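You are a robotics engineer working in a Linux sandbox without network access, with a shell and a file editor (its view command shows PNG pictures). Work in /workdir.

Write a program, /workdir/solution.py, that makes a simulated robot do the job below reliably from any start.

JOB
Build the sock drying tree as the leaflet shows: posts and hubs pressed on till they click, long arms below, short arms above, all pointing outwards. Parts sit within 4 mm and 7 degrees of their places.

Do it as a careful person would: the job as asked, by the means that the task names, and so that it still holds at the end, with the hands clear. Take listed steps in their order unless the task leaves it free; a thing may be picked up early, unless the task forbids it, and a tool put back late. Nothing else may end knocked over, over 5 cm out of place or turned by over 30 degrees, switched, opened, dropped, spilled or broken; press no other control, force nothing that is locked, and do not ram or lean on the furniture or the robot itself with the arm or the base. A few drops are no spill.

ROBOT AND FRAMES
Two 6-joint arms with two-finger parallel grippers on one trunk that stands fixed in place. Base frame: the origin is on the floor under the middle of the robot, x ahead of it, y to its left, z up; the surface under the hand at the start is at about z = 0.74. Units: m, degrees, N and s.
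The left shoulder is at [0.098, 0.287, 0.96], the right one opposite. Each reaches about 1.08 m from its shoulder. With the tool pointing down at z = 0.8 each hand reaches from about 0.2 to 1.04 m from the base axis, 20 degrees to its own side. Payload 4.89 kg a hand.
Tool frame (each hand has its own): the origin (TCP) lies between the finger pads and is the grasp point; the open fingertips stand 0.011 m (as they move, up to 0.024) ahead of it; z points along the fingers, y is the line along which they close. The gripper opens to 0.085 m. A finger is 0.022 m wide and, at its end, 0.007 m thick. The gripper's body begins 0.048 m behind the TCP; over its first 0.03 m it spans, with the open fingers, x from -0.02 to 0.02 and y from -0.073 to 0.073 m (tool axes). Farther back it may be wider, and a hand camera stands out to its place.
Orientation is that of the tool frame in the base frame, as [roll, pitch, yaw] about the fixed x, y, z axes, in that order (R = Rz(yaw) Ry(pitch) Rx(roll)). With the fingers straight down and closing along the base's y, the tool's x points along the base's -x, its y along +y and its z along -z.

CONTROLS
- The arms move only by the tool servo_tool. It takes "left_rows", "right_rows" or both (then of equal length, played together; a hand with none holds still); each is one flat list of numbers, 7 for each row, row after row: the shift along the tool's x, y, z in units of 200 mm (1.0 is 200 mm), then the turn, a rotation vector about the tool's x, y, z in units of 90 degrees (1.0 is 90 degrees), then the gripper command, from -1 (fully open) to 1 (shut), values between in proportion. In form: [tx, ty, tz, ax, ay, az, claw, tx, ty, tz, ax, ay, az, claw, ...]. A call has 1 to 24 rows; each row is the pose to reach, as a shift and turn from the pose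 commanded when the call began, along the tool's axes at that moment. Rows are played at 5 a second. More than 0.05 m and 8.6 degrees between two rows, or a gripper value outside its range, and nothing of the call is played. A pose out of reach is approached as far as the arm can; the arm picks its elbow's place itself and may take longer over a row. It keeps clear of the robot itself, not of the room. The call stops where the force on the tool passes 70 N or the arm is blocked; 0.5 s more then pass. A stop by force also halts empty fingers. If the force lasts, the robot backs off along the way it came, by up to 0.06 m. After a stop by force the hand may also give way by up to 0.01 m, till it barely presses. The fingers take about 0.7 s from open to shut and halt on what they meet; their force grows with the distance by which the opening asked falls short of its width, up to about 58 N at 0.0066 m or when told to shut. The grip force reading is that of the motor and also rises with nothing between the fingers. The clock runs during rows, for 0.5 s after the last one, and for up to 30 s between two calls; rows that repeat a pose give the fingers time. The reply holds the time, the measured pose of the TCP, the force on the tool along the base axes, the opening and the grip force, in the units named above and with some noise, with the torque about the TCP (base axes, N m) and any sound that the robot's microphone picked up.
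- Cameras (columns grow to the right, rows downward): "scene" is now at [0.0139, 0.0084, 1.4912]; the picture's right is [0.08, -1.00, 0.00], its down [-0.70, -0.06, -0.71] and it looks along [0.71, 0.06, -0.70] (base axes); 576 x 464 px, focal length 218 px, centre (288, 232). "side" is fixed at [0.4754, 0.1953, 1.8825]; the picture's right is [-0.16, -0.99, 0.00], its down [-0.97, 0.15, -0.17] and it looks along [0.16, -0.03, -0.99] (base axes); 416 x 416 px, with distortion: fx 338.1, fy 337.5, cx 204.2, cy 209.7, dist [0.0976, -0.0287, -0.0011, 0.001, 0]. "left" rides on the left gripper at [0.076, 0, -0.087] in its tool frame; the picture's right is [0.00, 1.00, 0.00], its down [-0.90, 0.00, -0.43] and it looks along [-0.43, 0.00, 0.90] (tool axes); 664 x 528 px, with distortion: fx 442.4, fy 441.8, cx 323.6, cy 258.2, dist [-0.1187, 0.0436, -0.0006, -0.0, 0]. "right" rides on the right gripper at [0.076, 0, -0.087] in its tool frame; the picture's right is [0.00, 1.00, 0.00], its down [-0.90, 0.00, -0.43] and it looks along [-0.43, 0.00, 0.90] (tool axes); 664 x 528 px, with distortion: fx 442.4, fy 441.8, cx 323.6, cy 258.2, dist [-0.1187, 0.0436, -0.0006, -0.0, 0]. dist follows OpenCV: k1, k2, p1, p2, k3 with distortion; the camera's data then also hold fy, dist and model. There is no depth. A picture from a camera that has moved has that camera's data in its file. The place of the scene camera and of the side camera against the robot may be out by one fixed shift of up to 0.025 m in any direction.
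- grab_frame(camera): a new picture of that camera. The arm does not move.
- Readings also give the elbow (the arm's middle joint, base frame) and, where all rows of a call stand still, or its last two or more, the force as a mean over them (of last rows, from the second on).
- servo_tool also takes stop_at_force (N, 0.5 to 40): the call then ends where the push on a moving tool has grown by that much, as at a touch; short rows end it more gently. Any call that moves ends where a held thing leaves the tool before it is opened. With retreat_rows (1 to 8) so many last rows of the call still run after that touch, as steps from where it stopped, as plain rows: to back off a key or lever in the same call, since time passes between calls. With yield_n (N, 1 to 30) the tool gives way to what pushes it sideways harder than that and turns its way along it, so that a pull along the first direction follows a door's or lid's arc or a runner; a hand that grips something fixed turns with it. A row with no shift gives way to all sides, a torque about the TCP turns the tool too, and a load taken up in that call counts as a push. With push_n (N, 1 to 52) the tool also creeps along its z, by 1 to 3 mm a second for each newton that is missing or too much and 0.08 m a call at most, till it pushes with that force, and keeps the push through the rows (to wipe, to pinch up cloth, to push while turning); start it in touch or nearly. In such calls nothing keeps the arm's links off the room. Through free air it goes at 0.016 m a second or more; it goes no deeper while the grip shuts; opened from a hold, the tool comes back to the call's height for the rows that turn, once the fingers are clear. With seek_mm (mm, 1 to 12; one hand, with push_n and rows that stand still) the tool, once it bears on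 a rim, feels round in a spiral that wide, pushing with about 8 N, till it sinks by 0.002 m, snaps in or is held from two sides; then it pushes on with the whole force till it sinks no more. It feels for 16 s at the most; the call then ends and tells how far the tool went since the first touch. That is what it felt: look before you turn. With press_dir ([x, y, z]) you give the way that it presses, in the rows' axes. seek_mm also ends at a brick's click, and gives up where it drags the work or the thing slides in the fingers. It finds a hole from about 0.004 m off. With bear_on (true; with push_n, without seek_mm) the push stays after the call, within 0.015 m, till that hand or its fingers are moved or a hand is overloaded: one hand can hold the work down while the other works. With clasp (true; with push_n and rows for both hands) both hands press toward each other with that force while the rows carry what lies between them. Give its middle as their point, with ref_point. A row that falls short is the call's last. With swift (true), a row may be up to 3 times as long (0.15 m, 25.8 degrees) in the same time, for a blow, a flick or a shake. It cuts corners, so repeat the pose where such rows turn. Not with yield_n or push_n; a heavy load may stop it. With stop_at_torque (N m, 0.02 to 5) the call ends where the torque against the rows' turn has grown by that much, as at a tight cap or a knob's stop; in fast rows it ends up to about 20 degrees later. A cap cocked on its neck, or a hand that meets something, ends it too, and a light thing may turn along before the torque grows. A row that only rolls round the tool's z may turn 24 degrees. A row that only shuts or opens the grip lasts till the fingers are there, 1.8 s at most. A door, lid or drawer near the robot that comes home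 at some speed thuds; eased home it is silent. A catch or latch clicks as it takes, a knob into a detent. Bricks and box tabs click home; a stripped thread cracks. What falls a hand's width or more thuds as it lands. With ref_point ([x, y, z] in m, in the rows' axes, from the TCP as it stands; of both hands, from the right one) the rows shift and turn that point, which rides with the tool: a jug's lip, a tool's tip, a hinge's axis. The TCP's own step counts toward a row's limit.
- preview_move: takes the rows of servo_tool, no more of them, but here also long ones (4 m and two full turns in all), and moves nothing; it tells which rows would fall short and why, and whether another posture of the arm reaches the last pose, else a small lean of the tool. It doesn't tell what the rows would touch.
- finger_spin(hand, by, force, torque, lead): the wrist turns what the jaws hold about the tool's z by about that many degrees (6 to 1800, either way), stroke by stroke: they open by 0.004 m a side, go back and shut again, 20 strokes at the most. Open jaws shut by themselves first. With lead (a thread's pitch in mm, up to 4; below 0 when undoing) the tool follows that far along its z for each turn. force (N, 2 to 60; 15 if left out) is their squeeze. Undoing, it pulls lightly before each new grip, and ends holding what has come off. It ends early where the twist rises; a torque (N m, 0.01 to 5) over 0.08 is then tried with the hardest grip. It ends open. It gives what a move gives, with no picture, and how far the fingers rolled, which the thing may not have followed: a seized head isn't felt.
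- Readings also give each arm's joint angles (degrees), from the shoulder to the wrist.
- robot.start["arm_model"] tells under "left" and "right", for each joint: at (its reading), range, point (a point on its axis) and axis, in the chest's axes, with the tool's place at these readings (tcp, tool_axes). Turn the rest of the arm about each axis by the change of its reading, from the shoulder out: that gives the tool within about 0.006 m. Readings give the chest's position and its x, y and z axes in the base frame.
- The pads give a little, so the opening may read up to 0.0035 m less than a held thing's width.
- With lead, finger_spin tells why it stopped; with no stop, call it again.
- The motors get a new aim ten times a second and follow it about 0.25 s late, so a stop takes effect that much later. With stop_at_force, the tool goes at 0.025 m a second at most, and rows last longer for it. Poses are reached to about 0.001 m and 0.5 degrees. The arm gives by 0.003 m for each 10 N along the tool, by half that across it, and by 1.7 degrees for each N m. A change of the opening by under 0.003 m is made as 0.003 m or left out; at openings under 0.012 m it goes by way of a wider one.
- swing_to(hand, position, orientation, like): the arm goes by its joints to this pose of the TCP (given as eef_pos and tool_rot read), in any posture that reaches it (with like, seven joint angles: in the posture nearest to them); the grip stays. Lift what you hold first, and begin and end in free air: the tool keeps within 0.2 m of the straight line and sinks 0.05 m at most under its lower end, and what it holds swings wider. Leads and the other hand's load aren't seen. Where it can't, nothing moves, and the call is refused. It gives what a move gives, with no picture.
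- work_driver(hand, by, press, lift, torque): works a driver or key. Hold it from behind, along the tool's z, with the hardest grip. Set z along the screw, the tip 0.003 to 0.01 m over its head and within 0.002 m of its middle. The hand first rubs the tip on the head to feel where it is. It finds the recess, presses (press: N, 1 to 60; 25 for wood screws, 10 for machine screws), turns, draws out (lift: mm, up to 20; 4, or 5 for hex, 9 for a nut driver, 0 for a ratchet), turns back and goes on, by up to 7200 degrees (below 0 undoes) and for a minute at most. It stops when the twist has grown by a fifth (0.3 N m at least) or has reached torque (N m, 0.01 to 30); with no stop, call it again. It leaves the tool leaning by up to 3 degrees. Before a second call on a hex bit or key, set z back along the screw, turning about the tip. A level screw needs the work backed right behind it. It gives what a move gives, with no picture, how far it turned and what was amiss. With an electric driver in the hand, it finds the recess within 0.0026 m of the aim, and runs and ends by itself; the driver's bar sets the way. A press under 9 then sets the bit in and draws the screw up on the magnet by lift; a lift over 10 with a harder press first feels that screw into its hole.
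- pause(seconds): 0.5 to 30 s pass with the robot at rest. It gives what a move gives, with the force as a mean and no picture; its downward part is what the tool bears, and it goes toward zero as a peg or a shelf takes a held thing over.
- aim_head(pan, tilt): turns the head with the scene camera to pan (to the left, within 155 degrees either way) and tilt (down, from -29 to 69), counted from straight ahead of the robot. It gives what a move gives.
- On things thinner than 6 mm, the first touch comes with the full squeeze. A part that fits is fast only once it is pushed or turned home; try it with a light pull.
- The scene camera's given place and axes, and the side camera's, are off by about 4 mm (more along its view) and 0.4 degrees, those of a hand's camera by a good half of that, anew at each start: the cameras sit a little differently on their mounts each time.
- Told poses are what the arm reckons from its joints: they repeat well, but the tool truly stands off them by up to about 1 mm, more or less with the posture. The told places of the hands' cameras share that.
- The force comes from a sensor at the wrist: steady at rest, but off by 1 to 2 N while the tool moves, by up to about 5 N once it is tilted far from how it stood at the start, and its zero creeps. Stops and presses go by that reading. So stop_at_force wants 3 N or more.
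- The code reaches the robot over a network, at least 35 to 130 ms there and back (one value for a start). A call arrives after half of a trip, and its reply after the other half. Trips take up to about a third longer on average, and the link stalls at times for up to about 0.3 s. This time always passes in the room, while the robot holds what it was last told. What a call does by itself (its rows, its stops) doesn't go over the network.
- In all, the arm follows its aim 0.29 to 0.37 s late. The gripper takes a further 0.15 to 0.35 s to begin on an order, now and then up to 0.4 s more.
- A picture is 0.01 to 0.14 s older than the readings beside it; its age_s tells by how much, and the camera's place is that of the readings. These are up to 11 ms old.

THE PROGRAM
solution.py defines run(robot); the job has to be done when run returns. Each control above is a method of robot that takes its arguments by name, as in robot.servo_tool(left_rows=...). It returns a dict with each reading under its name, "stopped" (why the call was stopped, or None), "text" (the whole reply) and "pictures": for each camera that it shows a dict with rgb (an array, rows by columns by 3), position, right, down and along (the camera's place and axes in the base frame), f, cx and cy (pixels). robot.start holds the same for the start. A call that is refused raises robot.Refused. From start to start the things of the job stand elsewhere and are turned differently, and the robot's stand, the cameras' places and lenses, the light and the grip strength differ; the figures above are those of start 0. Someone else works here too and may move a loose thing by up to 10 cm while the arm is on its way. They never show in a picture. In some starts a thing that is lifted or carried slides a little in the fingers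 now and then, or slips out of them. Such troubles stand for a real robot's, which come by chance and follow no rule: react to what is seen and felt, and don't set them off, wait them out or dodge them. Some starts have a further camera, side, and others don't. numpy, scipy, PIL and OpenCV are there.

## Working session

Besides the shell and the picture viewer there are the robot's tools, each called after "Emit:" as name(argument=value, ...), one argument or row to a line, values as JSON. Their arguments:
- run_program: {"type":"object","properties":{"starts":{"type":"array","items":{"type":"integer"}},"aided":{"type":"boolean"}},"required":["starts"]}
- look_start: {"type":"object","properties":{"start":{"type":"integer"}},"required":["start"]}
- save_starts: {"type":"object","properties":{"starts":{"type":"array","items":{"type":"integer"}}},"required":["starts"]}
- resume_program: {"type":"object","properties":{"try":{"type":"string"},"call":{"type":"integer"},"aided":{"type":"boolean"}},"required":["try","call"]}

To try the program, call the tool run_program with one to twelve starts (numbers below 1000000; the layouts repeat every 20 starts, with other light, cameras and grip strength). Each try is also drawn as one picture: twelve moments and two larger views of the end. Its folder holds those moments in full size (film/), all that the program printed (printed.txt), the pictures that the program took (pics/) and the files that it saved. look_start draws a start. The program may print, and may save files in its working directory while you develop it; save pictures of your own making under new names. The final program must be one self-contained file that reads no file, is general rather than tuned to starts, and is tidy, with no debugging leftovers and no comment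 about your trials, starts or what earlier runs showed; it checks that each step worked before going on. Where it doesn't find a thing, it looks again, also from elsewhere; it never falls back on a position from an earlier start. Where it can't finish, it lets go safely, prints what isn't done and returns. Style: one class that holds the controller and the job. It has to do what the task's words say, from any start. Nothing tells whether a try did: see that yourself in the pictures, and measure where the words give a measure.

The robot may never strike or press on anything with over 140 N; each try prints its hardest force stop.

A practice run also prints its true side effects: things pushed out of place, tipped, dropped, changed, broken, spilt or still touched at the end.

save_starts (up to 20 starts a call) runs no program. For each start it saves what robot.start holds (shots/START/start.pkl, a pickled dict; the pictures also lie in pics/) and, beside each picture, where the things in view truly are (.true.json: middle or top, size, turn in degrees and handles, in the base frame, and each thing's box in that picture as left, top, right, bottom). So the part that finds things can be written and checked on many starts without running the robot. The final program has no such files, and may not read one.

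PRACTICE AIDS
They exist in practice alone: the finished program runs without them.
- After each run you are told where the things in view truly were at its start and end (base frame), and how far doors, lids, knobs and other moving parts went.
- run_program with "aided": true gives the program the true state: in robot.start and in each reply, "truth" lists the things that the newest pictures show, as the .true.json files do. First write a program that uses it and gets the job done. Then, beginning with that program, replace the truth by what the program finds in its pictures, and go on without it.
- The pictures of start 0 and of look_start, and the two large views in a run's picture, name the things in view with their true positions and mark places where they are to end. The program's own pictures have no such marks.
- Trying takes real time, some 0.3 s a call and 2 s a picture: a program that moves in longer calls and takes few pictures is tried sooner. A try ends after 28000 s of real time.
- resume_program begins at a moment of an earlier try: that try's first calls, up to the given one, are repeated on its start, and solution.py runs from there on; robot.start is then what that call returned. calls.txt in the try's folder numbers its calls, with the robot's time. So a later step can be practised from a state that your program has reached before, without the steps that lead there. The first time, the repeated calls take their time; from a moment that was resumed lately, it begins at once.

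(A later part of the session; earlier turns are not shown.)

```bash
cd /workdir/dev/src; cat p3_space.py p4_job.py
```

```text
# ---------------------------------------------------------------------------------------------
# Reach and clearance
# ---------------------------------------------------------------------------------------------

SIDES = {"left": 1, "right": -1}
ARM_BASES = {hand: np.array([0.06, 0.42 * side, 0.96]) for hand, side in SIDES.items()}
UPPER_ARM, FOREARM = 0.425, 0.392
TALLEST = 0.27
LEAST_LEVER = 0.02             # a held part tends to swing if its middle lies this far beside the pads
MAP_CELL, MAP_CORNER, MAP_SIZE = 0.01, np.array([0.2, -0.95, TABLE]), (110, 190)


def arm_posture(hand, tools):
    """For each tool pose: balls that cover wrist and forearm, and the room left to the joints' limits."""
    side, base = SIDES[hand], ARM_BASES[hand]
    wrist = tools[:, :3, 3] - 0.242 * tools[:, :3, 2]
    x, y, _ = (wrist - base).T
    heading = np.arctan2(y, x) + side * np.arcsin(0.134 / np.maximum(np.hypot(x, y), 0.14))
    across = np.stack([-np.sin(heading), np.cos(heading), np.zeros(len(tools))], 1)
    link = unit(np.cross(tools[:, :3, 2], across))
    bend = wrist - 0.1 * link
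    forearm_end = bend + side * 0.134 * across
    span = np.linalg.norm(forearm_end - base, axis=1, keepdims=True)
    outwards = (forearm_end - base) / span
    share = np.minimum((span ** 2 + UPPER_ARM ** 2 - FOREARM ** 2) / (2 * span), UPPER_ARM)
    elbow = base + share * outwards + np.sqrt(UPPER_ARM ** 2 - share ** 2) * np.cross(outwards, across)
    centres = [wrist, bend, (bend + forearm_end) / 2, forearm_end]
    centres += [forearm_end + k * (elbow - forearm_end) for k in (0.2, 0.4, 0.6, 0.8)]
    balls = np.dstack([np.stack(centres, 1), np.tile([0.06] * 4 + [0.05] * 4, (len(tools), 1))])
    roll = np.arccos(np.clip((tools[:, :3, 1] * np.cross(link, tools[:, :3, 2])).sum(1), -1, 1))
    lean = np.abs((tools[:, :3, 2] * across).sum(1))
    return balls, np.min([0.808 - span[:, 0], span[:, 0] - 0.22, (np.radians(172) - roll) / 10, (0.9 - lean) / 5], 0)


def hand_balls(opening):
    """Balls (x, y, z, radius) that cover the gripper and its camera, in the tool frame."""
    gap, tip = opening / 2 / MM, fingertip(opening) / MM
    finger = [(x, gap + 3.5, tip - 4.5, 4.5) for x in (-7, 0, 7)]
    finger += [(x, gap + 7, tip - z, 8) for x in (-4, 4) for z in (17, 30)]
    finger += [(0, gap + 16, tip - 47, 18), (0, 42 + gap / 4, -65, 22), (0, 20, -70, 23)]
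    trunk = [(0, 0, z, 40) for z in (-105, -145, -185)] + [(-35, 0, -106, 26), (52, 0, -108, 20), (85, 0, -100, 22)]
    return MM * np.array([(x, side * y, z, r) for x, y, z, r in finger for side in (-1, 1)] + trunk)


@lru_cache(maxsize=None)
def part_balls(kind):
    points = np.concatenate([body.edges[:, 0] for body in SHAPES[kind]])
    _, chosen = np.unique((points / (16 * MM if kind == "foot" else 8 * MM)).round(), axis=0, return_index=True)
    return np.column_stack([points[chosen], np.full(len(chosen), 2 * MM)])


def as_balls(points):
    """The points as balls of no size."""
    return np.concatenate([points, np.zeros_like(points[..., :1])], axis=-1)


def carried(balls, poses):
    """The balls at each of the poses."""
    result = np.tile(balls, (len(poses), 1, 1))
    result[..., :3] = balls[:, :3] @ poses[:, :3, :3].transpose(0, 2, 1) + poses[:, None, :3, 3]
    return result


def swing_balls(kind, grip):
    """Balls in the tool frame that cover a held part after its weight has turned it half down or right down."""
    lever = middle_of(SHAPES[kind], grip)[0]
    pitches = -np.sign(lever) * np.array([45, 90]) if abs(lever) > LEAST_LEVER else [0]
    return np.vstack(carried(part_balls(kind)[::3], np.array([swung(grip, pitch) for pitch in pitches])))


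def gaps(balls, bodies, horizon=0.04):
    """The distance from each ball to the nearest body, up to the horizon."""
    result = np.full(balls.shape[:-1], horizon)
    if not bodies:
        return result
    points, radii = balls[..., :3].reshape(-1, 3), balls[..., 3].ravel()
    poses, halves = np.array([body.pose for body in bodies]), np.array([body.half for body in bodies])
    middles = np.einsum("bij,bj->bi", poses[:, :3, :3], [body.middle for body in bodies]) + poses[:, :3, 3]
    ball, body = np.nonzero(cdist(points, middles) - np.linalg.norm(halves, axis=1) < radii[:, None] + horizon)
    local = np.abs(np.einsum("nj,nji->ni", points[ball] - middles[body], poses[body, :3, :3]))
    is_round = np.array([body.is_round for body in bodies])[body]
    local[is_round, :2] = np.linalg.norm(local[is_round, :2], axis=1, keepdims=True) * [1, 0]
    beyond = local - halves[body]
    depth = np.linalg.norm(np.maximum(beyond, 0), axis=1) + np.minimum(beyond.max(axis=1), 0)
    np.minimum.at(result.reshape(-1), ball, depth - radii[ball])
    return result


def map_points():
    return np.dstack([*np.indices(MAP_SIZE), np.zeros(MAP_SIZE)]) * MAP_CELL + MAP_CORNER


def map_value(grid, points):
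    """Looks the points up in a flat or a spatial map."""
    cells = (np.asarray(points)[..., :grid.ndim] - MAP_CORNER[:grid.ndim]) / MAP_CELL
    return ndimage.map_coordinates(grid, np.moveaxis(cells, -1, 0), order=int(grid.dtype != bool), mode="nearest")


def closed(region, radius):
    """The region with its holes filled, and its inlets up to twice that radius wide."""
    wider = ndimage.distance_transform_edt(~region) * MAP_CELL <= radius
    return ndimage.binary_fill_holes(region | (ndimage.distance_transform_edt(wider) * MAP_CELL > radius))


def free_space(table):
    """A spatial map of the distance to what may stand where no table top was seen.

    Beside and behind the table that may rise steeply.  On the table it is taken to stand as the
    leaflet does, leaning back and with upright sides.
    """
    heights = np.full(MAP_SIZE, TALLEST)
    if table.any():
        outline = np.zeros(MAP_SIZE, np.uint8)
        fill(outline, np.argwhere(table)[:, ::-1], 1)
        standing = ndimage.binary_opening((outline > 0) & ~table, np.ones((5, 9)))
        depth = np.arange(MAP_SIZE[0])[:, None]
        front = ndimage.minimum_filter1d(np.where(standing, depth, MAP_SIZE[0]).min(axis=0), 13)
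        cells = np.where(standing, depth - front + 1, ndimage.distance_transform_edt(outline == 0))
        heights = np.minimum(2 * MAP_CELL * cells, TALLEST)
        heights[:np.argwhere(table)[:, 0].min()] = 0
        heights[depth < outline.argmax(axis=0)] = 0
    return (ndimage.distance_transform_edt(np.arange(42) * MAP_CELL >= heights[..., None]) - 0.5) * MAP_CELL


def course_of(hand, tool):
    """Place, lean and roll of the tool, such that straight steps between two courses suit the wrist."""
    axis = np.cross([0, 0, -1], tool[:3, 2])
    lean = unit(axis) * np.arctan2(np.linalg.norm(axis), -tool[2, 2])
    x, y, _ = tool[:3, 3] - 0.242 * tool[:3, 2] - ARM_BASES[hand]
    heading = np.arctan2(y, x) + SIDES[hand] * np.arcsin(0.134 / max(np.hypot(x, y), 0.14))
    roll = np.radians(yaw_of(inverse(twist([0, 0, 0, *lean])) @ tool @ DOWN))
    return np.array([*tool[:3, 3], *lean[:2], heading + (roll - heading + np.pi) % (2 * np.pi) - np.pi])


def tools_on(courses):
    zeros = np.zeros((len(courses), 1))
    lean = Rotation.from_rotvec(np.hstack([courses[:, 3:5], zeros]))
    roll = Rotation.from_rotvec(np.hstack([zeros, zeros, courses[:, 5:]]))
    tools = np.tile(np.eye(4), (len(courses), 1, 1))
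    tools[:, :3, :3], tools[:, :3, 3] = (lean * roll).as_matrix() @ DOWN[:3, :3], courses[:, :3]
    return tools


def row_count(start, end):
    """How many rows at full speed lie between two courses."""
    step = end - start
    return max(np.linalg.norm(step[:3]) / 0.045, np.degrees(np.linalg.norm(step[3:5]) + abs(step[5])) / 8)


# ---------------------------------------------------------------------------------------------
# The tree, and the ways to hold its parts
# ---------------------------------------------------------------------------------------------

QUARTERS = [frame(yaw=yaw) for yaw in range(0, 360, 90)]

# The leaflet's steps: how many of each kind, the first seat in the foot's frame, and how deep it goes in.
STEPS = {
    "thick post": Record(count=1, seat=frame(z=0.022), depth=0.020),
    "middle hub": Record(count=1, seat=frame(z=0.104), depth=0.018),
    "long arm": Record(count=4, seat=frame(HOLE_RADIUS * MM, 0, 0.109), depth=0.021),
    "thin post": Record(count=1, seat=frame(z=0.130, yaw=45), depth=0.020),
    "knob hub": Record(count=1, seat=frame(z=0.212, yaw=45), depth=0.018),
    "short arm": Record(count=4, seat=frame(yaw=45) @ frame(HOLE_RADIUS * MM, 0, 0.217), depth=0.021),
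}


def names_of(kind):
    count = STEPS[kind].count if kind in STEPS else 1
    return [kind] if count == 1 else [f"{kind} {number + 1}" for number in range(count)]


def kind_of(name):
    return name.rstrip(" 1234")


def other_than(hand):
    return HANDS[1 - HANDS.index(hand)]


def trunk_of(tree):
    return {name: place for name, place in tree.items() if "arm" not in name}


def joined(members):
    return [body for name, place in members.items() for body in placed(SHAPES[kind_of(name)], place)]


@lru_cache(maxsize=None)
def rests(kind):
    """The poses in which a thing may rest on a level top, the upright one first."""
    outline = corners_of(SHAPES[kind])[:, 1:]
    outline = outline[ConvexHull(outline).vertices]
    rolls = sorted((-np.degrees(np.arctan2(z, y)) for y, z in np.roll(outline, -1, axis=0) - outline
                    if np.hypot(y, z) > 0.008), key=abs)
    return [resting(SHAPES[kind], roll) for roll in (rolls if kind in STEPS else rolls[:1])]


def postures(kind, may_lie):
    """The rests, turned every way that looks different."""
    size = np.ptp(corners_of(SHAPES[kind]), axis=0)
    is_square = abs(size[0] - size[1]) < MM
    return [frame(yaw=yaw) @ rest for rest in rests(kind)[:None if may_lie else 1]
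            if not (is_square and rest[2, 1] < -0.1)
            for yaw in range(0, 90 if is_square and abs(rest[2, 2]) > 0.99 else 360, 6 if size.max() > 0.09 else 10)]


def settled(kind, pose):
    """The resting pose on the table that is close to this pose, or None."""
    for rest in rests(kind):
        result = frame(z=TABLE, yaw=yaw_of(pose)) @ rest
        shift = middle_of(SHAPES[kind], pose) - middle_of(SHAPES[kind], result)
        if angle(result, pose) < 7 and abs(shift[2]) < 0.006:
            return shifted(result, *shift[:2])
    return None


def grasps(opening, width, *ways):
    """The ways to hold one kind of part: tool poses in its frame and their costs.  Those that cost nothing suit building."""
    tools, costs = zip(*ways)
    return Record(opening=opening, width=width, tools=np.array(tools), costs=np.array(costs))


def all_round(height, middle, reach, leans):
    """From straight above at that height, and leaning about the middle."""
    return ([(turn @ frame(z=height) @ DOWN, 0) for turn in QUARTERS]
            + [(turn @ frame(z=middle, pitch=lean) @ frame(z=reach) @ DOWN, 0.6 if lean == -25 else 1)
               for turn, lean in product(QUARTERS, leans)])


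def by_bar(*places):
    return [(frame(x, 0, 0.035, pitch=lean) @ frame(yaw=yaw) @ DOWN, 0.3 * (x != places[0]) + 0.02 * abs(lean) + yaw / 1e4)
            for x, yaw, lean in product(places, (0, 180), (0, -25, 25))]


def by_clip(*places):
    """Closing along the bar, so that the hand can roll an arm that has fallen over."""
    fingertips = ((55, 5.4, 5.2), (90, -6, 8.5), (135, 0.7, 13.4), (180, 0, 18))   # lean, y and z in mm
    return [(frame(x, side * y * MM, z * MM, roll=-side * lean) @ frame(z=fingertip(0.012), yaw=yaw) @ DOWN, 1 + 4 * x)
            for x, (lean, y, z), side, yaw in product(places, fingertips, (1, -1), (90, 270))]


def suits(tools):
    """Which of the tool poses point down steeply enough and close nearly level."""
    return (tools[..., 2, 2] < -0.38) & (np.abs(tools[..., 2, 1]) < 0.5)


def fits_rest(ways, rest):
    """Which of the ways to hold a part leave the hand clear of the top that it rests on."""
    balls = carried(hand_balls(ways.opening), rest @ ways.tools)
    return suits(rest @ ways.tools) & ((balls[..., 2] - balls[..., 3]).min(axis=1) > 0.001)


POST_GRASPS = all_round(0.087, 0.065, 0.024, (-25, -45, 45, -65, 65, -90, 90))
HUB_GRASPS = all_round(0.028, 0.013, 0.018, (-25, -45, 45, -90, 90, -135, 135, 180))
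GRASPS = {
    "foot": grasps(0.06, 0.026, *all_round(0.050, 0.030, 0.022, (-25,))),
    "thick post": grasps(0.045, 0.019, *POST_GRASPS),
    "thin post": grasps(0.042, 0.015, *POST_GRASPS),
    "middle hub": grasps(FULL_OPENING, 0.059, *HUB_GRASPS),
    "knob hub": grasps(FULL_OPENING, 0.059, *HUB_GRASPS),
    "long arm": grasps(0.034, 0.012, *by_bar(0.032, 0.0905), *by_clip(0.068, 0.113)),
    "short arm": grasps(0.034, 0.012, *by_bar(0.032, 0.0855), *by_clip(0.063, 0.108)),
}
HOVER, CLOSE = 0.075, 0.04     # how far short of a grasp the hand looks at the part
LIFT = 0.06                    # how far a part is raised straight up
MOVING_COST = 1.0              # the price of carrying a part to another spot, in the units of the grasps' costs
OVERHANG_COST = 20.0           # the price of having something above a part
MARGINS = ((0, 0.02, 0.06, 0.005), (0, 0.02, 0.06, -1), (0, 0.008, 0.04, -1))   # to joint limits, things, table, swing
NO_WAY = 100.0
MOST_PICKS, MOST_SETBACKS, MOST_IN_A_ROW = 12, 40, 5
TIPPED = 15                    # an arm that is let go with this roll rocks upright
SEARCH_ORDER = ("foot", "holder", "middle hub", "knob hub", "long arm", "short arm", "thick post", "thin post")
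PROBES = ((0, 0), (1.6, 0), (-1.6, 0), (0, 1.6), (0, -1.6), (3.2, 0), (-3.2, 0))   # mm off a seat, in tool axes
SURVEYS = (((0.58, 0.14, 15), (0.58, 0.14, -14), (0.58, 0.44, -14), (0.58, 0.44, 15)),   # x, y, lean of the hand
           ((0.68, 0.02, 20), (0.5, 0.02, -5), (0.5, 0.3, -5), (0.68, 0.3, 20), (0.68, 0.56, 5)))


def seats(kind):
    return np.array([turn @ STEPS[kind].seat for turn in QUARTERS])


def tree_with(kinds):
    """The members of a tree that has all the parts of these kinds."""
    return {"foot": np.eye(4), **{name: seat for kind in kinds for name, seat in zip(names_of(kind), seats(kind))}}


def steps_before(kind):
    return list(STEPS)[:list(STEPS).index(kind)]
```

```bash
cd /workdir/dev/src; cat p5_robot.py
```

```text
# ---------------------------------------------------------------------------------------------
# The controller and the job
# ---------------------------------------------------------------------------------------------

class TreeBuilder:
    """Moves the robot and builds the tree.  A step that goes wrong raises RuntimeError."""

    def __init__(self, robot):
        self.robot = robot
        self.tools, self.widths, self.forces = {}, {}, {}
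        self.clicks, self.setbacks, self.picks = 0, 0, Counter()
        self.read(robot.start)
        self.aims = dict(self.tools)           # hand: the pose last commanded
        self.openings = dict(self.widths)      # hand: the opening last asked for
        self.mounts = {hand: inverse(self.tools[hand]) @ told_pose(robot.start["pictures"][hand]) for hand in HANDS}
        self.calibrated = set()                # the hands whose camera's mount has been measured
        self.table_colours = {}                # hand: the table's colour as its camera shows it
        self.table_seen = np.zeros(MAP_SIZE, bool)
        self.table_edge = np.zeros(MAP_SIZE)   # how far each map cell lies inside the free table top
        self.free_space = free_space(self.table_seen)
        self.poses = {}                        # name: pose, of each thing at rest, as last seen
        self.astray = [name for kind in SHAPES if kind not in IN_HOLDER for name in names_of(kind)]
        self.loads = {}                        # hand: the name of what it holds, and its pose in the tool frame
        self.tree = {"foot": np.eye(4)}        # name: pose in the foot's frame, of the parts built in
        self.rack = {"holder": np.eye(4), **IN_HOLDER}
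        self.site = None                       # the pose that the foot is to have

    # ----- Moving -----

    def read(self, reply):
        for hand in HANDS:
            self.tools[hand] = frame(*reply[hand + "_eef_pos"], *reply[hand + "_tool_rot"])
            self.widths[hand] = min(reply[hand + "_width"], FULL_OPENING)
            self.forces[hand] = np.linalg.norm(reply[hand + "_ft_force"])
        self.clicks += "snap" in (reply.get("heard") or "")
        return reply

    def play(self, hand, poses, **options):
        """One servo call through the tool poses; gives the reason if it was stopped.

        The rows count from the commanded pose, and the joints settle up to a millimetre off it.
        So that pose is reckoned along, and only drawn towards the readings.
        """
        units, claw = np.repeat([0.2, np.pi / 2], 3), 1 - 2 * self.openings[hand] / FULL_OPENING
        rows = [float(value) for pose in poses for value in (*untwist(inverse(self.aims[hand]) @ pose) / units, claw)]
        stopped = self.read(self.robot.servo_tool(**{hand + "_rows": rows}, **options))["stopped"]
        is_there = not stopped and distance(poses[-1], self.tools[hand]) < 0.002 and angle(poses[-1], self.tools[hand]) < 1.5
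        self.aims[hand] = poses[-1] @ twist(untwist(inverse(poses[-1]) @ self.tools[hand]) * (0.3 if is_there else 1))
        return stopped

    def follow(self, hand, courses):
        """Moves from course to course, easing into and out of each stretch."""
        calls = [[]]
        for start, end in zip(courses, courses[1:]):
            corners = np.linspace(start, end, 2 + int(row_count(start, end) / 14))
            for first, last in zip(corners, corners[1:]):
                share = np.linspace(0, 1, 1 + int(np.ceil(1.5 * row_count(first, last))))[1:, None]
                if len(calls[-1]) + len(share) > 22:
                    calls.append([])
                calls[-1] += list(first + (last - first) * (3 - 2 * share) * share ** 2)
        calls[-1] += [courses[-1]] * 2
        for rows in calls:
            tools = tools_on(np.array(rows))
            for _ in range(3):
                stopped = self.play(hand, tools)
                if stopped:
                    raise RuntimeError(f"the {hand} hand {stopped}")
                error = distance(self.tools[hand], tools[-1])
                tools = tools[-1:].repeat(2, axis=0)
                if not 0.003 < error < 0.04 or self.forces[hand] > 14:
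                    break
            if error > 0.003:
                raise RuntimeError(f"the {hand} hand fell short of its aim")

    def move(self, hand, goal):
        """Moves in a straight line."""
        self.follow(hand, [course_of(hand, self.aims[hand]), course_of(hand, goal)])

    def feel(self, hand, goal, force, step=0.005):
        """Moves slowly in a straight line, and tells whether a touch ended the move."""
        start, end = course_of(hand, self.aims[hand]), course_of(hand, goal)
        count = int(np.clip(np.ceil(distance(self.tools[hand], goal) / step), 1, 23))
        courses = np.vstack([np.linspace(start, end, count + 1)[1:], end])
        return bool(self.play(hand, tools_on(courses), stop_at_force=force))

    def set_fingers(self, hand, opening):
        self.openings[hand] = opening
        self.play(hand, [self.aims[hand]] * 2)

    def bodies(self, *left_out):
        return [body for name, pose in self.poses.items() if name not in left_out
                for body in placed(SHAPES[kind_of(name)], pose)]

    def room(self, hand, tools, opening, bodies, load=None):
        """For each tool pose: the room to the joints' limits, to the things around and to the table."""
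        balls = hand_balls(opening)
        if load:
            balls = np.vstack([balls, *carried(part_balls(kind_of(load.name)), load.grip[None])])
        arm, slack = arm_posture(hand, tools)
        balls = np.concatenate([carried(balls, tools), arm], axis=1)
        around = np.minimum(gaps(balls, bodies), map_value(self.free_space, balls) - balls[..., 3])
        return np.stack([slack, around.min(1), (balls[..., 2] - balls[..., 3]).min(1) - TABLE], axis=1)

    def route(self, hand, goal):
        """The shortest of a family of routes that keeps its distance from everything, or None.

        If it can, it also leaves room for a load to swing down in the fingers.
        """
        start, end = course_of(hand, self.aims[hand]), course_of(hand, goal)
        bodies, load = self.bodies(), self.loads.get(hand)
        opening = self.widths[hand]
        sweep = swing_balls(kind_of(load.name), load.grip) if load else hand_balls(opening)[:1]

        def room_on(courses):
            tools = tools_on(courses)
            return np.column_stack([self.room(hand, tools, opening, bodies, load), gaps(carried(sweep, tools), bodies).min(1)])

        def raised(course, height, pull):
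            return np.array([*course[:2] + pull * unit(ARM_BASES[hand][:2] - course[:2]), height, *course[3:]])

        def is_free(courses, wanted):
            path = np.vstack([np.linspace(a, b, 2 + int(4 * row_count(a, b))) for a, b in zip(courses, courses[1:])])
            for course, room in zip((start, end), at_ends):
                away = np.linalg.norm((path - course) * [1, 1, 0, 0.1, 0.1, 0.1], axis=1, keepdims=True)
                wanted = np.minimum(wanted, room - 0.002 + 0.15 * away)
            return all((room_on(path[k::4]) >= wanted[k::4]).all() for k in range(min(4, len(path))))

        at_ends = room_on(np.array([start, end]))
        if at_ends[1, :3].min() < -0.002:
            return None
        routes = [[start, end]]
        for height, pull_out, pull_in in product(max(start[2], end[2]) + 0.035 * np.arange(9), *[(0, 0.08, 0.2)] * 2):
            first, last = raised(start, height, pull_out), raised(end, height, pull_in)
            routes += [[start, first, last, end], [start, first, np.append(first[:3], last[3:]), last, end],
                       [start, first, np.append(last[:3], first[3:]), last, end]]
        routes.sort(key=lambda courses: sum(row_count(a, b) for a, b in zip(courses, courses[1:])))
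        return next((courses for wanted in MARGINS for courses in routes if is_free(courses, wanted)), None)

    def travel(self, hand, *goals):
        """Goes to the first of the goals that can be reached, with the other hand out of the way."""
        courses = next(filter(None, (self.route(hand, goal) for goal in goals)), None)
        if courses is None:
            raise RuntimeError(f"the {hand} hand has no free route")
        self.park(other_than(hand))
        self.follow(hand, courses)

    def park(self, hand):
        home = frame(0.42, 0.5 * SIDES[hand], 1.12) @ DOWN
        if distance(self.tools[hand], home) > 0.02:
            courses = self.route(hand, home)
            if courses is None:
                raise RuntimeError(f"the {hand} hand cannot get out of the way")
            self.follow(hand, courses)

    # ----- Seeing -----

    def look(self, hand):
        picture = self.robot.grab_frame(camera=hand)["pictures"][hand]
        view = pinhole_view(picture, self.tools[hand] @ self.mounts[hand])
        view.is_calibrated = hand in self.calibrated
        view = without(view, placed(gripper_shape(self.widths[hand]), self.tools[hand]))
        colour = table_colour(view)
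        if colour is not None:
            self.table_colours[hand] = colour
        view.paints = paint_maps(view.rgb, self.table_colours.get(hand, np.array([120, 140, 120])))
        return view

    def past_load(self, hand, view):
        """The view without the pixels that the hand's load covers."""
        load = self.loads.get(hand)
        return without(view, placed(SHAPES[kind_of(load.name)], self.tools[hand] @ load.grip)) if load else view

    def survey_views(self, stations):
        """Pictures of the whole table from above everything on it."""
        views = []
        for hand in HANDS:
            self.park(other_than(hand))
            for x, y, lean in stations:
                courses = self.route(hand, frame(x, y * SIDES[hand], 1.13, pitch=-lean) @ DOWN)
                if courses:
                    self.follow(hand, courses)
                    views.append(self.past_load(hand, self.look(hand)))
        return views

    def map_table(self, views=()):
        """Adds the table top in the views to the map, and what lies under the known things."""
        for view in views:
            is_table = cv2.blur(view.paints["table"] * view.usable, (7, 7))
            self.table_seen |= sample(is_table, project(view, map_points())) > 0.6
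        is_covered = gaps(as_balls(map_points() + 0.012 * UP), self.bodies()) < 0.02
        table = ndimage.binary_opening(self.table_seen) | is_covered
        table = closed(table, 0.02)
        labels, _ = ndimage.label(table)
        if not table.any():
            raise RuntimeError("the table is not in sight")
        table = labels == np.bincount(labels[table]).argmax()
        self.table_edge = ndimage.distance_transform_edt(table) * MAP_CELL
        self.free_space = free_space(table)

    def group(self, name):
        """The things that are joined to this one, with their poses in the frame of the first of them."""
        return self.tree if name in self.tree else self.rack if name in self.rack else {name: np.eye(4)}

    def note(self, name, pose):
        """Notes the pose of the frame of the thing's group."""
        self.poses.update({member: pose @ place for member, place in self.group(name).items()})

    def refine(self, views, name, shape, guess, others):
        """Fits a group's shape, resting on the table if it seems to, and leaning on something otherwise."""
        kind = kind_of(next(iter(self.group(name))))
        spread = ON_TABLE if all(view.is_calibrated for view in views) else NEAR_TABLE

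        def fitted(guess, spread, reaches=(5, 3, 2, 2)):
            return examine(views, shape, guess, spread, others, reaches=reaches, pivot=level_pivot(shape, guess))

        results = []
        if settled(kind, guess) is None:
            results = [fitted(guess, ANYHOW), fitted(guess, ANYHOW, (20, 10, 5, 3, 2))]
            guess = max(results, key=lambda result: result.support).pose
        rest = settled(kind, guess)
        if rest is not None:
            rough = fitted(rest, spread, (20, 10, 5, 3, 2))
            turns = range(-30, 46, 15) if list(self.group(name)) == ["foot"] else ()
            results += [rough, fitted(rest, spread)] + [fitted(rough.pose @ frame(yaw=turn), spread) for turn in turns]
        best = max(results, key=lambda result: result.support * (1 if settled(kind, result.pose) is None else 1.1))
        best.raw = best.pose
        if settled(kind, best.pose) is not None:
            best.pose = settled(kind, best.pose)
        return best

    def identify(self, views, kind, may_lie):
        """Searches the views for the things of that kind that are astray, and notes those that it finds."""
        names = [name for name in self.astray if kind_of(name) == kind]
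        if not names:
            return
        shape = joined(trunk_of(self.group(names[0])) if kind == "foot" else self.group(names[0]))
        others = self.bodies(*(member for name in self.astray for member in self.group(name)))
        area, spread = closed(self.table_edge > 0, 0.1), ANYHOW if may_lie else NEAR_TABLE
        results = [self.refine(views if may_lie else [view], names[0], shape, result.pose, others)
                   for view in views for result in detect(view, shape, postures(kind, may_lie), spread, others, area)]
        if kind in STEPS and may_lie and "foot" in self.poses:
            results += [self.refine(views, names[0], shape, self.poses["foot"] @ seat, others) for seat in self.free_seats(kind)]
        for result in sorted(results, key=lambda result: -result.merit - result.in_sight):
            middle = apply(result.pose, shape[0].middle)
            if names and result.is_good and result.in_sight > 0.25 and gaps(as_balls(middle[None]), others)[0] > 0.004:
                name = names.pop(0)
                turns = QUARTERS if name == "foot" and name in self.poses else QUARTERS[:1]
                pose = min((result.pose @ turn for turn in turns), key=lambda pose: angle(pose, self.poses.get(name, pose)))
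                self.dbg = ("identify", name, result)
                self.note(name, pose)
                self.astray.remove(name)
                others += placed(shape, pose)

    def search(self):
        """Looks for the things that are astray: first about where they were, then all over the table."""
        for name, order in product(list(self.astray), (1, -1)):
            if name in self.astray and name in self.poses:
                last = middle_of(SHAPES[kind_of(name)], self.poses[name])
                below, hands = np.append(last[:2], TABLE), self.nearest_hands(last)[::order]
                views = [self.look_at(below, 0.27, hands, (-60, -30, 0, 30, 60)),
                         self.look_at(below, 0.36, hands, (-150, -120, -90, 90, 120, 150)),
                         not self.is_on_table(name) and self.look_at(last, 0.22, hands)]
                self.identify(list(filter(None, views)), kind_of(name), True)
        for stations in SURVEYS:
            if self.astray:
                views = self.survey_views(stations)
                self.map_table(views)
                for kind in SEARCH_ORDER:
                    self.identify(views, kind, bool(self.calibrated))
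                self.map_table()
        if self.astray:
            raise RuntimeError(f"the {kind_of(self.astray[0])} is not to be seen")

    def viewpoints(self, hand, point, reach, rolls):
        """Free tool poses from which the camera sees the point from that far, the nearest first."""
        sight_line = self.mounts[hand][:3, 3] + reach * np.array([-0.26, 0, 0.966])
        x, y, _ = point - ARM_BASES[hand]
        heading = frame(yaw=np.degrees(np.arctan2(y, x)))
        tools = np.array([frame(*point) @ heading @ frame(pitch=-lean) @ frame(yaw=roll) @ DOWN @ frame(*-sight_line)
                          for lean, roll in product((0, 15, 30), rolls)])
        room = self.room(hand, tools, self.widths[hand], self.bodies(), self.loads.get(hand))
        here = course_of(hand, self.aims[hand])
        return sorted(tools[(room > [0.005, 0.025, 0.06]).all(axis=1)],
                      key=lambda tool: row_count(here, course_of(hand, tool)) + 200 * (1 + tool[2, 2]))

    def look_at(self, point, reach, hands, rolls=range(-150, 151, 30)):
        """A picture of the point by the first of the hands that can get one, or None."""
        for hand in hands:
            for tool in self.viewpoints(hand, point, reach, rolls)[:4]:
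                self.park(other_than(hand))
                courses = self.route(hand, tool)
                if courses:
                    self.follow(hand, courses)
                    return self.past_load(hand, self.look(hand))
        return None

    def nearest_hands(self, point):
        return sorted(HANDS, key=lambda hand: (hand in self.loads, np.linalg.norm(point - ARM_BASES[hand])))

    def locate(self, views, name, focus=None):
        """Brings the pose of the thing and its group up to date, or notes it as astray.

        focus names the members that the fit goes by.
        """
        members = self.group(name)
        chosen = {member: members[member] for member in focus or members}
        result = self.refine(views, name, joined(chosen), self.poses[name] @ inverse(members[name]), self.bodies(*chosen))
        self.dbg = ("sight", name, result)
        if not result.is_good:
            self.astray.append(next(iter(members)))
            raise RuntimeError(f"the {kind_of(name)} is not where it was")
        self.note(name, result.pose)

    def weigh_up(self, hand, view):
        """Finds how the load lies between the fingers; tells whether it was seen there.

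        Its weight makes a load swing about the pads if its middle lies beside them, and sink otherwise.
        """
        load = self.loads[hand]
        shape, tool = SHAPES[kind_of(load.name)], self.tools[hand]
        others = self.bodies() + placed(gripper_shape(self.widths[hand] + 0.001), tool)
        view = Record(**{**vars(view), "usable": view.framed})
        lever = middle_of(shape, load.grip)[0]
        swings = abs(lever) > LEAST_LEVER

        def slid(grip, x=0, z=0, swing=0):
            return frame(x * MM, 0, z * MM) @ swung(grip, -np.sign(lever) * swing)

        def fitted(grip, spread, reaches, flanks=1.0):
            result = examine([view], shape, tool @ grip, spread, others, reaches=reaches,
                             pivot=inverse(grip) @ PADS, flanks=flanks)
            result.grip = inverse(tool) @ result.pose
            return result

        def is_far(grip):
            return distance(inverse(grip) @ PADS, inverse(load.grip) @ PADS) > 0.01 or angle(grip, load.grip) > 7

        centred = fitted(load.grip, (0.1, 1, 0.1, 0.3, 0.1, 0.3), (6, 3, 2)).grip
        amounts = np.arange(-2, 12, 0.5)
        grips = [slid(centred, swing=amount) if swings else slid(centred, z=amount) for amount in amounts]
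        contrasts = np.array([crosswise_contrast(view, placed(shape, tool @ grip), others) for grip in grips])
        spread = (0.3, 0.5, 0.3, 0.3, 0.5, 0.3) if swings else (0.3, 0.5, 1, 0.3, 0.3, 0.3)
        result = fitted(grips[np.argmax(contrasts - 0.07 * np.abs(amounts))], spread, (3, 2, 2), 0.1)
        if result.found < 0.6:
            grips = [slid(load.grip, *slide) for slide in
                     product(range(-12, 13, 6), range(-6, 19, 6), range(-40, 137 if swings else 41, 8))]
            grips.sort(key=lambda grip: -agreement(view, placed(shape, tool @ grip), others)[0])
            rival = max((fitted(grip, (2, 0.5, 2, 0.3, 3, 0.3), (20, 10, 5, 3, 2)) for grip in grips[:8]),
                        key=lambda rival: rival.merit)
            if is_far(rival.grip) and rival.merit > result.merit + 0.15:
                result = rival
        self.dbg = ("load", load.name, result)
        if result.found < 0.4 or result.score < 0.4:
            return False
        has_slid_far, load.grip = is_far(result.grip), result.grip
        if has_slid_far:
            raise RuntimeError(f"the {kind_of(load.name)} has slid far in the fingers")
        return True

    def calibrate(self, hand):
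        """Finds how the camera sits on the hand, from pictures of the tree's foot taken all round."""
        point = apply(self.poses["foot"], [0, 0, 0.04])
        views = [self.look_at(point, reach, [hand], rolls) for reach, rolls in
                 ((0.2, (-120, -90)), (0.2, (0, -30, 30)), (0.2, (120, 90)), (0.32, (90, 60, 30, 0)))]
        views = list(filter(None, views))
        if len(views) < 3:
            return
        self.locate(views[:1], "foot")
        result = examine(views, joined(self.tree), self.poses["foot"], (5, 5, 0.1, 0.01, 0.01, 5),
                         self.bodies(*self.tree), reaches=(16, 10, 5, 3, 2, 2), mount_spread=(2, 2, 3, 0.3, 0.3, 0.3))
        self.dbg = ("calibrate", "foot", result)
        if result.found < 0.7:
            raise RuntimeError(f"the {hand} camera's pictures of the foot do not agree")
        self.note("foot", result.pose)
        self.mounts[hand] = self.mounts[hand] @ result.seat
        self.calibrated.add(hand)
```

```bash
cd /workdir/dev/src; cat p6_plan.py
```

```text
    # ----- Planning -----

    def handling(self, ways, poses, bodies, rise, to_build):
        """The cost, by pose of the part, hand and grasp, of getting at it there and of raising it that far."""
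        tools = np.asarray(poses)[:, None] @ ways.tools
        chosen = suits(tools) & ((ways.costs == 0) | (not to_build))
        costs = np.full((len(HANDS), *chosen.shape), NO_WAY)
        tools = np.concatenate([tools[chosen], tools[chosen] @ frame(z=-0.03), frame(z=rise) @ tools[chosen]])
        for number, hand in enumerate(HANDS if chosen.any() else ()):
            room = (self.room(hand, tools, ways.opening, bodies) * [1, 1, 3]).min(axis=1).reshape(3, -1).min(axis=0)
            cost = ways.costs[np.nonzero(chosen)[1]] + 2 * ramp(-room, -0.015, 0) ** 2
            costs[number][chosen] = np.where(room > 0.002, cost, NO_WAY)
        return costs.swapaxes(0, 1)

    def fetching(self, kind, pose, bodies, to_build=False, ways=None):
        """The cost, by hand and grasp, of picking a part up from that pose or of putting it down there."""
        costs = self.handling(ways or GRASPS[kind], [pose], bodies, LIFT, to_build)[0]
        column = carried(part_balls(kind), np.array([shifted(pose, z=z) for z in np.arange(LIFT, 0.25, 0.03)]))
        return costs + OVERHANG_COST * (gaps(column, bodies).min() < 0.012)

    def seating(self, kind, site, loose):
        """The cost, by free seat, hand and grasp, of building a part of that kind into a tree at the site."""
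        bodies = loose + placed(joined(tree_with(steps_before(kind))), site)
        return self.handling(GRASPS[kind], site @ self.free_seats(kind), bodies, STEPS[kind].depth + 0.02, True)

    def outlook(self, kind, site, *left_out):
        """The loose bodies, and those of the tree, when parts of that kind are built in at the site."""
        kinds = steps_before(kind) + [kind] * (STEPS[kind].count > 1)
        gone = [name for name in self.poses if kind_of(name) in ("foot", *steps_before(kind))]
        return self.bodies(*gone, *self.tree, *left_out), placed(joined(tree_with(kinds)), site)

    def free_seats(self, kind):
        return np.array([seat for seat in seats(kind) if not any(np.allclose(seat, taken) for taken in self.tree.values())])

    def assignment(self, kind, site):
        """Pairs the loose parts of a kind with free seats; gives the steps, the cheapest first.

        A step without a hand is one whose part has to be moved to another spot beforehand.
        """
        names, free = [name for name in names_of(kind) if name not in self.tree], self.free_seats(kind)
        loose, _ = self.outlook(kind, site, *names_of(kind))
        at_seats = self.seating(kind, site, loose)
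        if STEPS[kind].count > 1 and gaps(carried(part_balls(kind), site @ seats(kind)), loose).min() < 0.015:
            at_seats += NO_WAY
        steps = []
        for name in names:
            loose, tree = self.outlook(kind, site, name)
            bodies = loose + tree if self.is_on_table(name) else self.bodies(name)
            costs = self.fetching(kind, self.poses[name], bodies, True) + at_seats
            if name not in self.rack and self.is_underfoot(name, site):
                costs += NO_WAY
            for seat, cost, at_seat in zip(free, costs, at_seats):
                hand, grasp = np.unravel_index(cost.argmin(), cost.shape)
                by_detour = at_seat.min() + MOVING_COST * (1 + 4 * (name in self.rack))
                is_direct = cost.min() < OVERHANG_COST
                steps.append(Record(name=name, seat=seat, grasp=grasp,
                                    hand=HANDS[hand] if is_direct else None, cost=cost.min() if is_direct else by_detour))
        table = np.array([step.cost for step in steps]).reshape(len(names), len(free))
        return sorted((steps[row * len(free) + column] for row, column in zip(*linear_sum_assignment(table))),
                      key=lambda step: step.cost)

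    def is_on_table(self, name):
        return apply(self.poses[name], corners_of(SHAPES[kind_of(name)]))[:, 2].min() < TABLE + 0.015

    def is_underfoot(self, name, site):
        """Whether the part is in the way of a foot that has yet to be moved to the site."""
        balls = carried(part_balls(kind_of(name)), self.poses[name][None])
        return distance(site, self.poses["foot"]) > 0.005 and gaps(balls, placed(SHAPES["foot"], site)).min() < 0.012

    def leaving(self, name, bodies):
        """Where the part is, the ways to hold it, and by hand and way the cost of taking it from there."""
        ways = GRASPS[kind_of(name)]
        for hand, load in self.loads.items():
            if load.name == name:
                return Record(pose=self.tools[hand] @ load.grip, ways=grasps(ways.opening, ways.width, (inverse(load.grip), 0)),
                              costs=np.array([[NO_WAY * (other != hand)] for other in HANDS]))
        return Record(pose=self.poses[name], ways=ways, costs=self.fetching(kind_of(name), self.poses[name], bodies))

    def transfer(self, name, start, spots, bodies):
        """The cheapest way to carry a part from its start to one of the spots, among these bodies."""
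        costs = np.array([self.fetching(kind_of(name), spot, bodies, ways=start.ways) for spot in spots]) + start.costs
        spot, hand, grasp = np.unravel_index(costs.argmin(), costs.shape)
        return Record(cost=costs.min(), spot=spots[spot], hand=HANDS[hand], grasp=grasp)

    def foot_transfer(self, site, bodies):
        return self.transfer("foot", self.leaving("foot", bodies), site @ np.array(QUARTERS), bodies)

    def choose_site(self):
        """Where the foot should stand, so that the tree is built with the fewest and the roomiest moves."""
        foot = self.poses["foot"]
        loose = [name for name in self.poses if name not in self.rack and name not in self.tree]
        sites = [(0.0, foot)] if settled("foot", foot) is not None else []
        for x, y in product(np.arange(0.44, 0.8, 0.025), np.arange(-0.25, 0.26, 0.025)):
            site = frame(x, y, TABLE)
            if map_value(self.table_edge, [[x, y]])[0] > 0.11 and not self.is_underfoot("holder", site):
                least = MOVING_COST * (1 + sum(self.is_underfoot(name, site) for name in loose))
                sites += [(least + distance(site, foot), site @ frame(yaw=yaw)) for yaw in range(0, 90, 15)]
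        best_cost, best_site = NO_WAY, None
        for least, site in sorted(sites, key=lambda item: item[0]):
            if least > best_cost - 0.5:
                break
            cost = 0.0 if site is foot else MOVING_COST + distance(site, foot)
            for kind in reversed(STEPS):
                if cost < best_cost:
                    cost += sum(step.cost for step in self.assignment(kind, site))
            if cost < best_cost and site is not foot:
                staying = self.bodies("foot", *(name for name in loose if self.is_underfoot(name, site)))
                cost += self.foot_transfer(site, staying).cost
            if cost < best_cost:
                best_cost, best_site = cost, site
        if best_site is None:
            raise RuntimeError("there is no place where the hands could build the tree")
        self.dbg = best_cost
        return best_site

    def prospects(self, name):
        """A function that tells what it will cost to build the part in from an upright pose."""
        kind = kind_of(name)
        if kind == "foot":
            return lambda pose: 0
        loose, tree = self.outlook(kind, self.site, name)
        at_seats = self.seating(kind, self.site, loose)
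        at_seats = at_seats[at_seats.min(axis=(1, 2)) < NO_WAY]

        def cost(pose):
            by_seat = (self.fetching(kind, pose, loose + tree, True) + at_seats).min(axis=(1, 2))
            if by_seat.min(initial=NO_WAY) >= OVERHANG_COST:
                return NO_WAY
            return np.minimum(by_seat, 2).mean() - at_seats.min(axis=(1, 2)).mean()
        return cost

    def choose_spot(self, name, margin=0.03):
        """A way to carry the part to a free spot, as upright as can be, from which it can go on, or None."""
        kind, bodies = kind_of(name), self.bodies(name)
        shape, start = SHAPES[kind], self.leaving(name, bodies)
        keep_off = bodies + placed(SHAPES["foot"][:kind != "foot"], self.site)
        places = [frame(x, y, TABLE, yaw=yaw) for x, y, yaw
                  in product(np.arange(0.42, 0.9, 0.04), np.arange(-0.52, 0.53, 0.04), range(0, 360, 45))]
        efforts = [distance(place, frame(*middle_of(shape, start.pose)))
                   + angle(place, frame(yaw=yaw_of(start.pose))) / 900 for place in places]
        upright, onward = self.prospects(name), np.zeros(len(GRASPS[kind].costs), bool)
        for roll in (0, TIPPED, -TIPPED, 90, -90, 180) if "arm" in kind else (0, 90, -90, 180):
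            rest, outcome = resting(shape, roll), resting(shape, 90 * round(roll / 90))
            best = Record(cost=NO_WAY)
            for number in np.argsort(efforts) if (start.costs[:, fits_rest(start.ways, rest)] < NO_WAY).any() else ():
                place, balls = places[number], carried(part_balls(kind), places[number] @ rest[None])
                if efforts[number] > best.cost - 0.1 - (roll != 0):
                    break
                if map_value(self.table_edge, balls).min() < 0.04 or gaps(balls, keep_off, margin).min() < margin:
                    continue
                later = (upright(place @ outcome) if abs(roll) < 90
                         else self.fetching(kind, place @ outcome, bodies)[:, onward].min(initial=NO_WAY))
                if later < NO_WAY:
                    way = self.transfer(name, start, [place @ rest], bodies)
                    way.cost, way.outcome = way.cost + efforts[number] + later, place @ outcome
                    best = min(best, way, key=lambda way: way.cost)
            if best.cost < NO_WAY:
                return best
            onward |= fits_rest(GRASPS[kind], rest)
        return None
```

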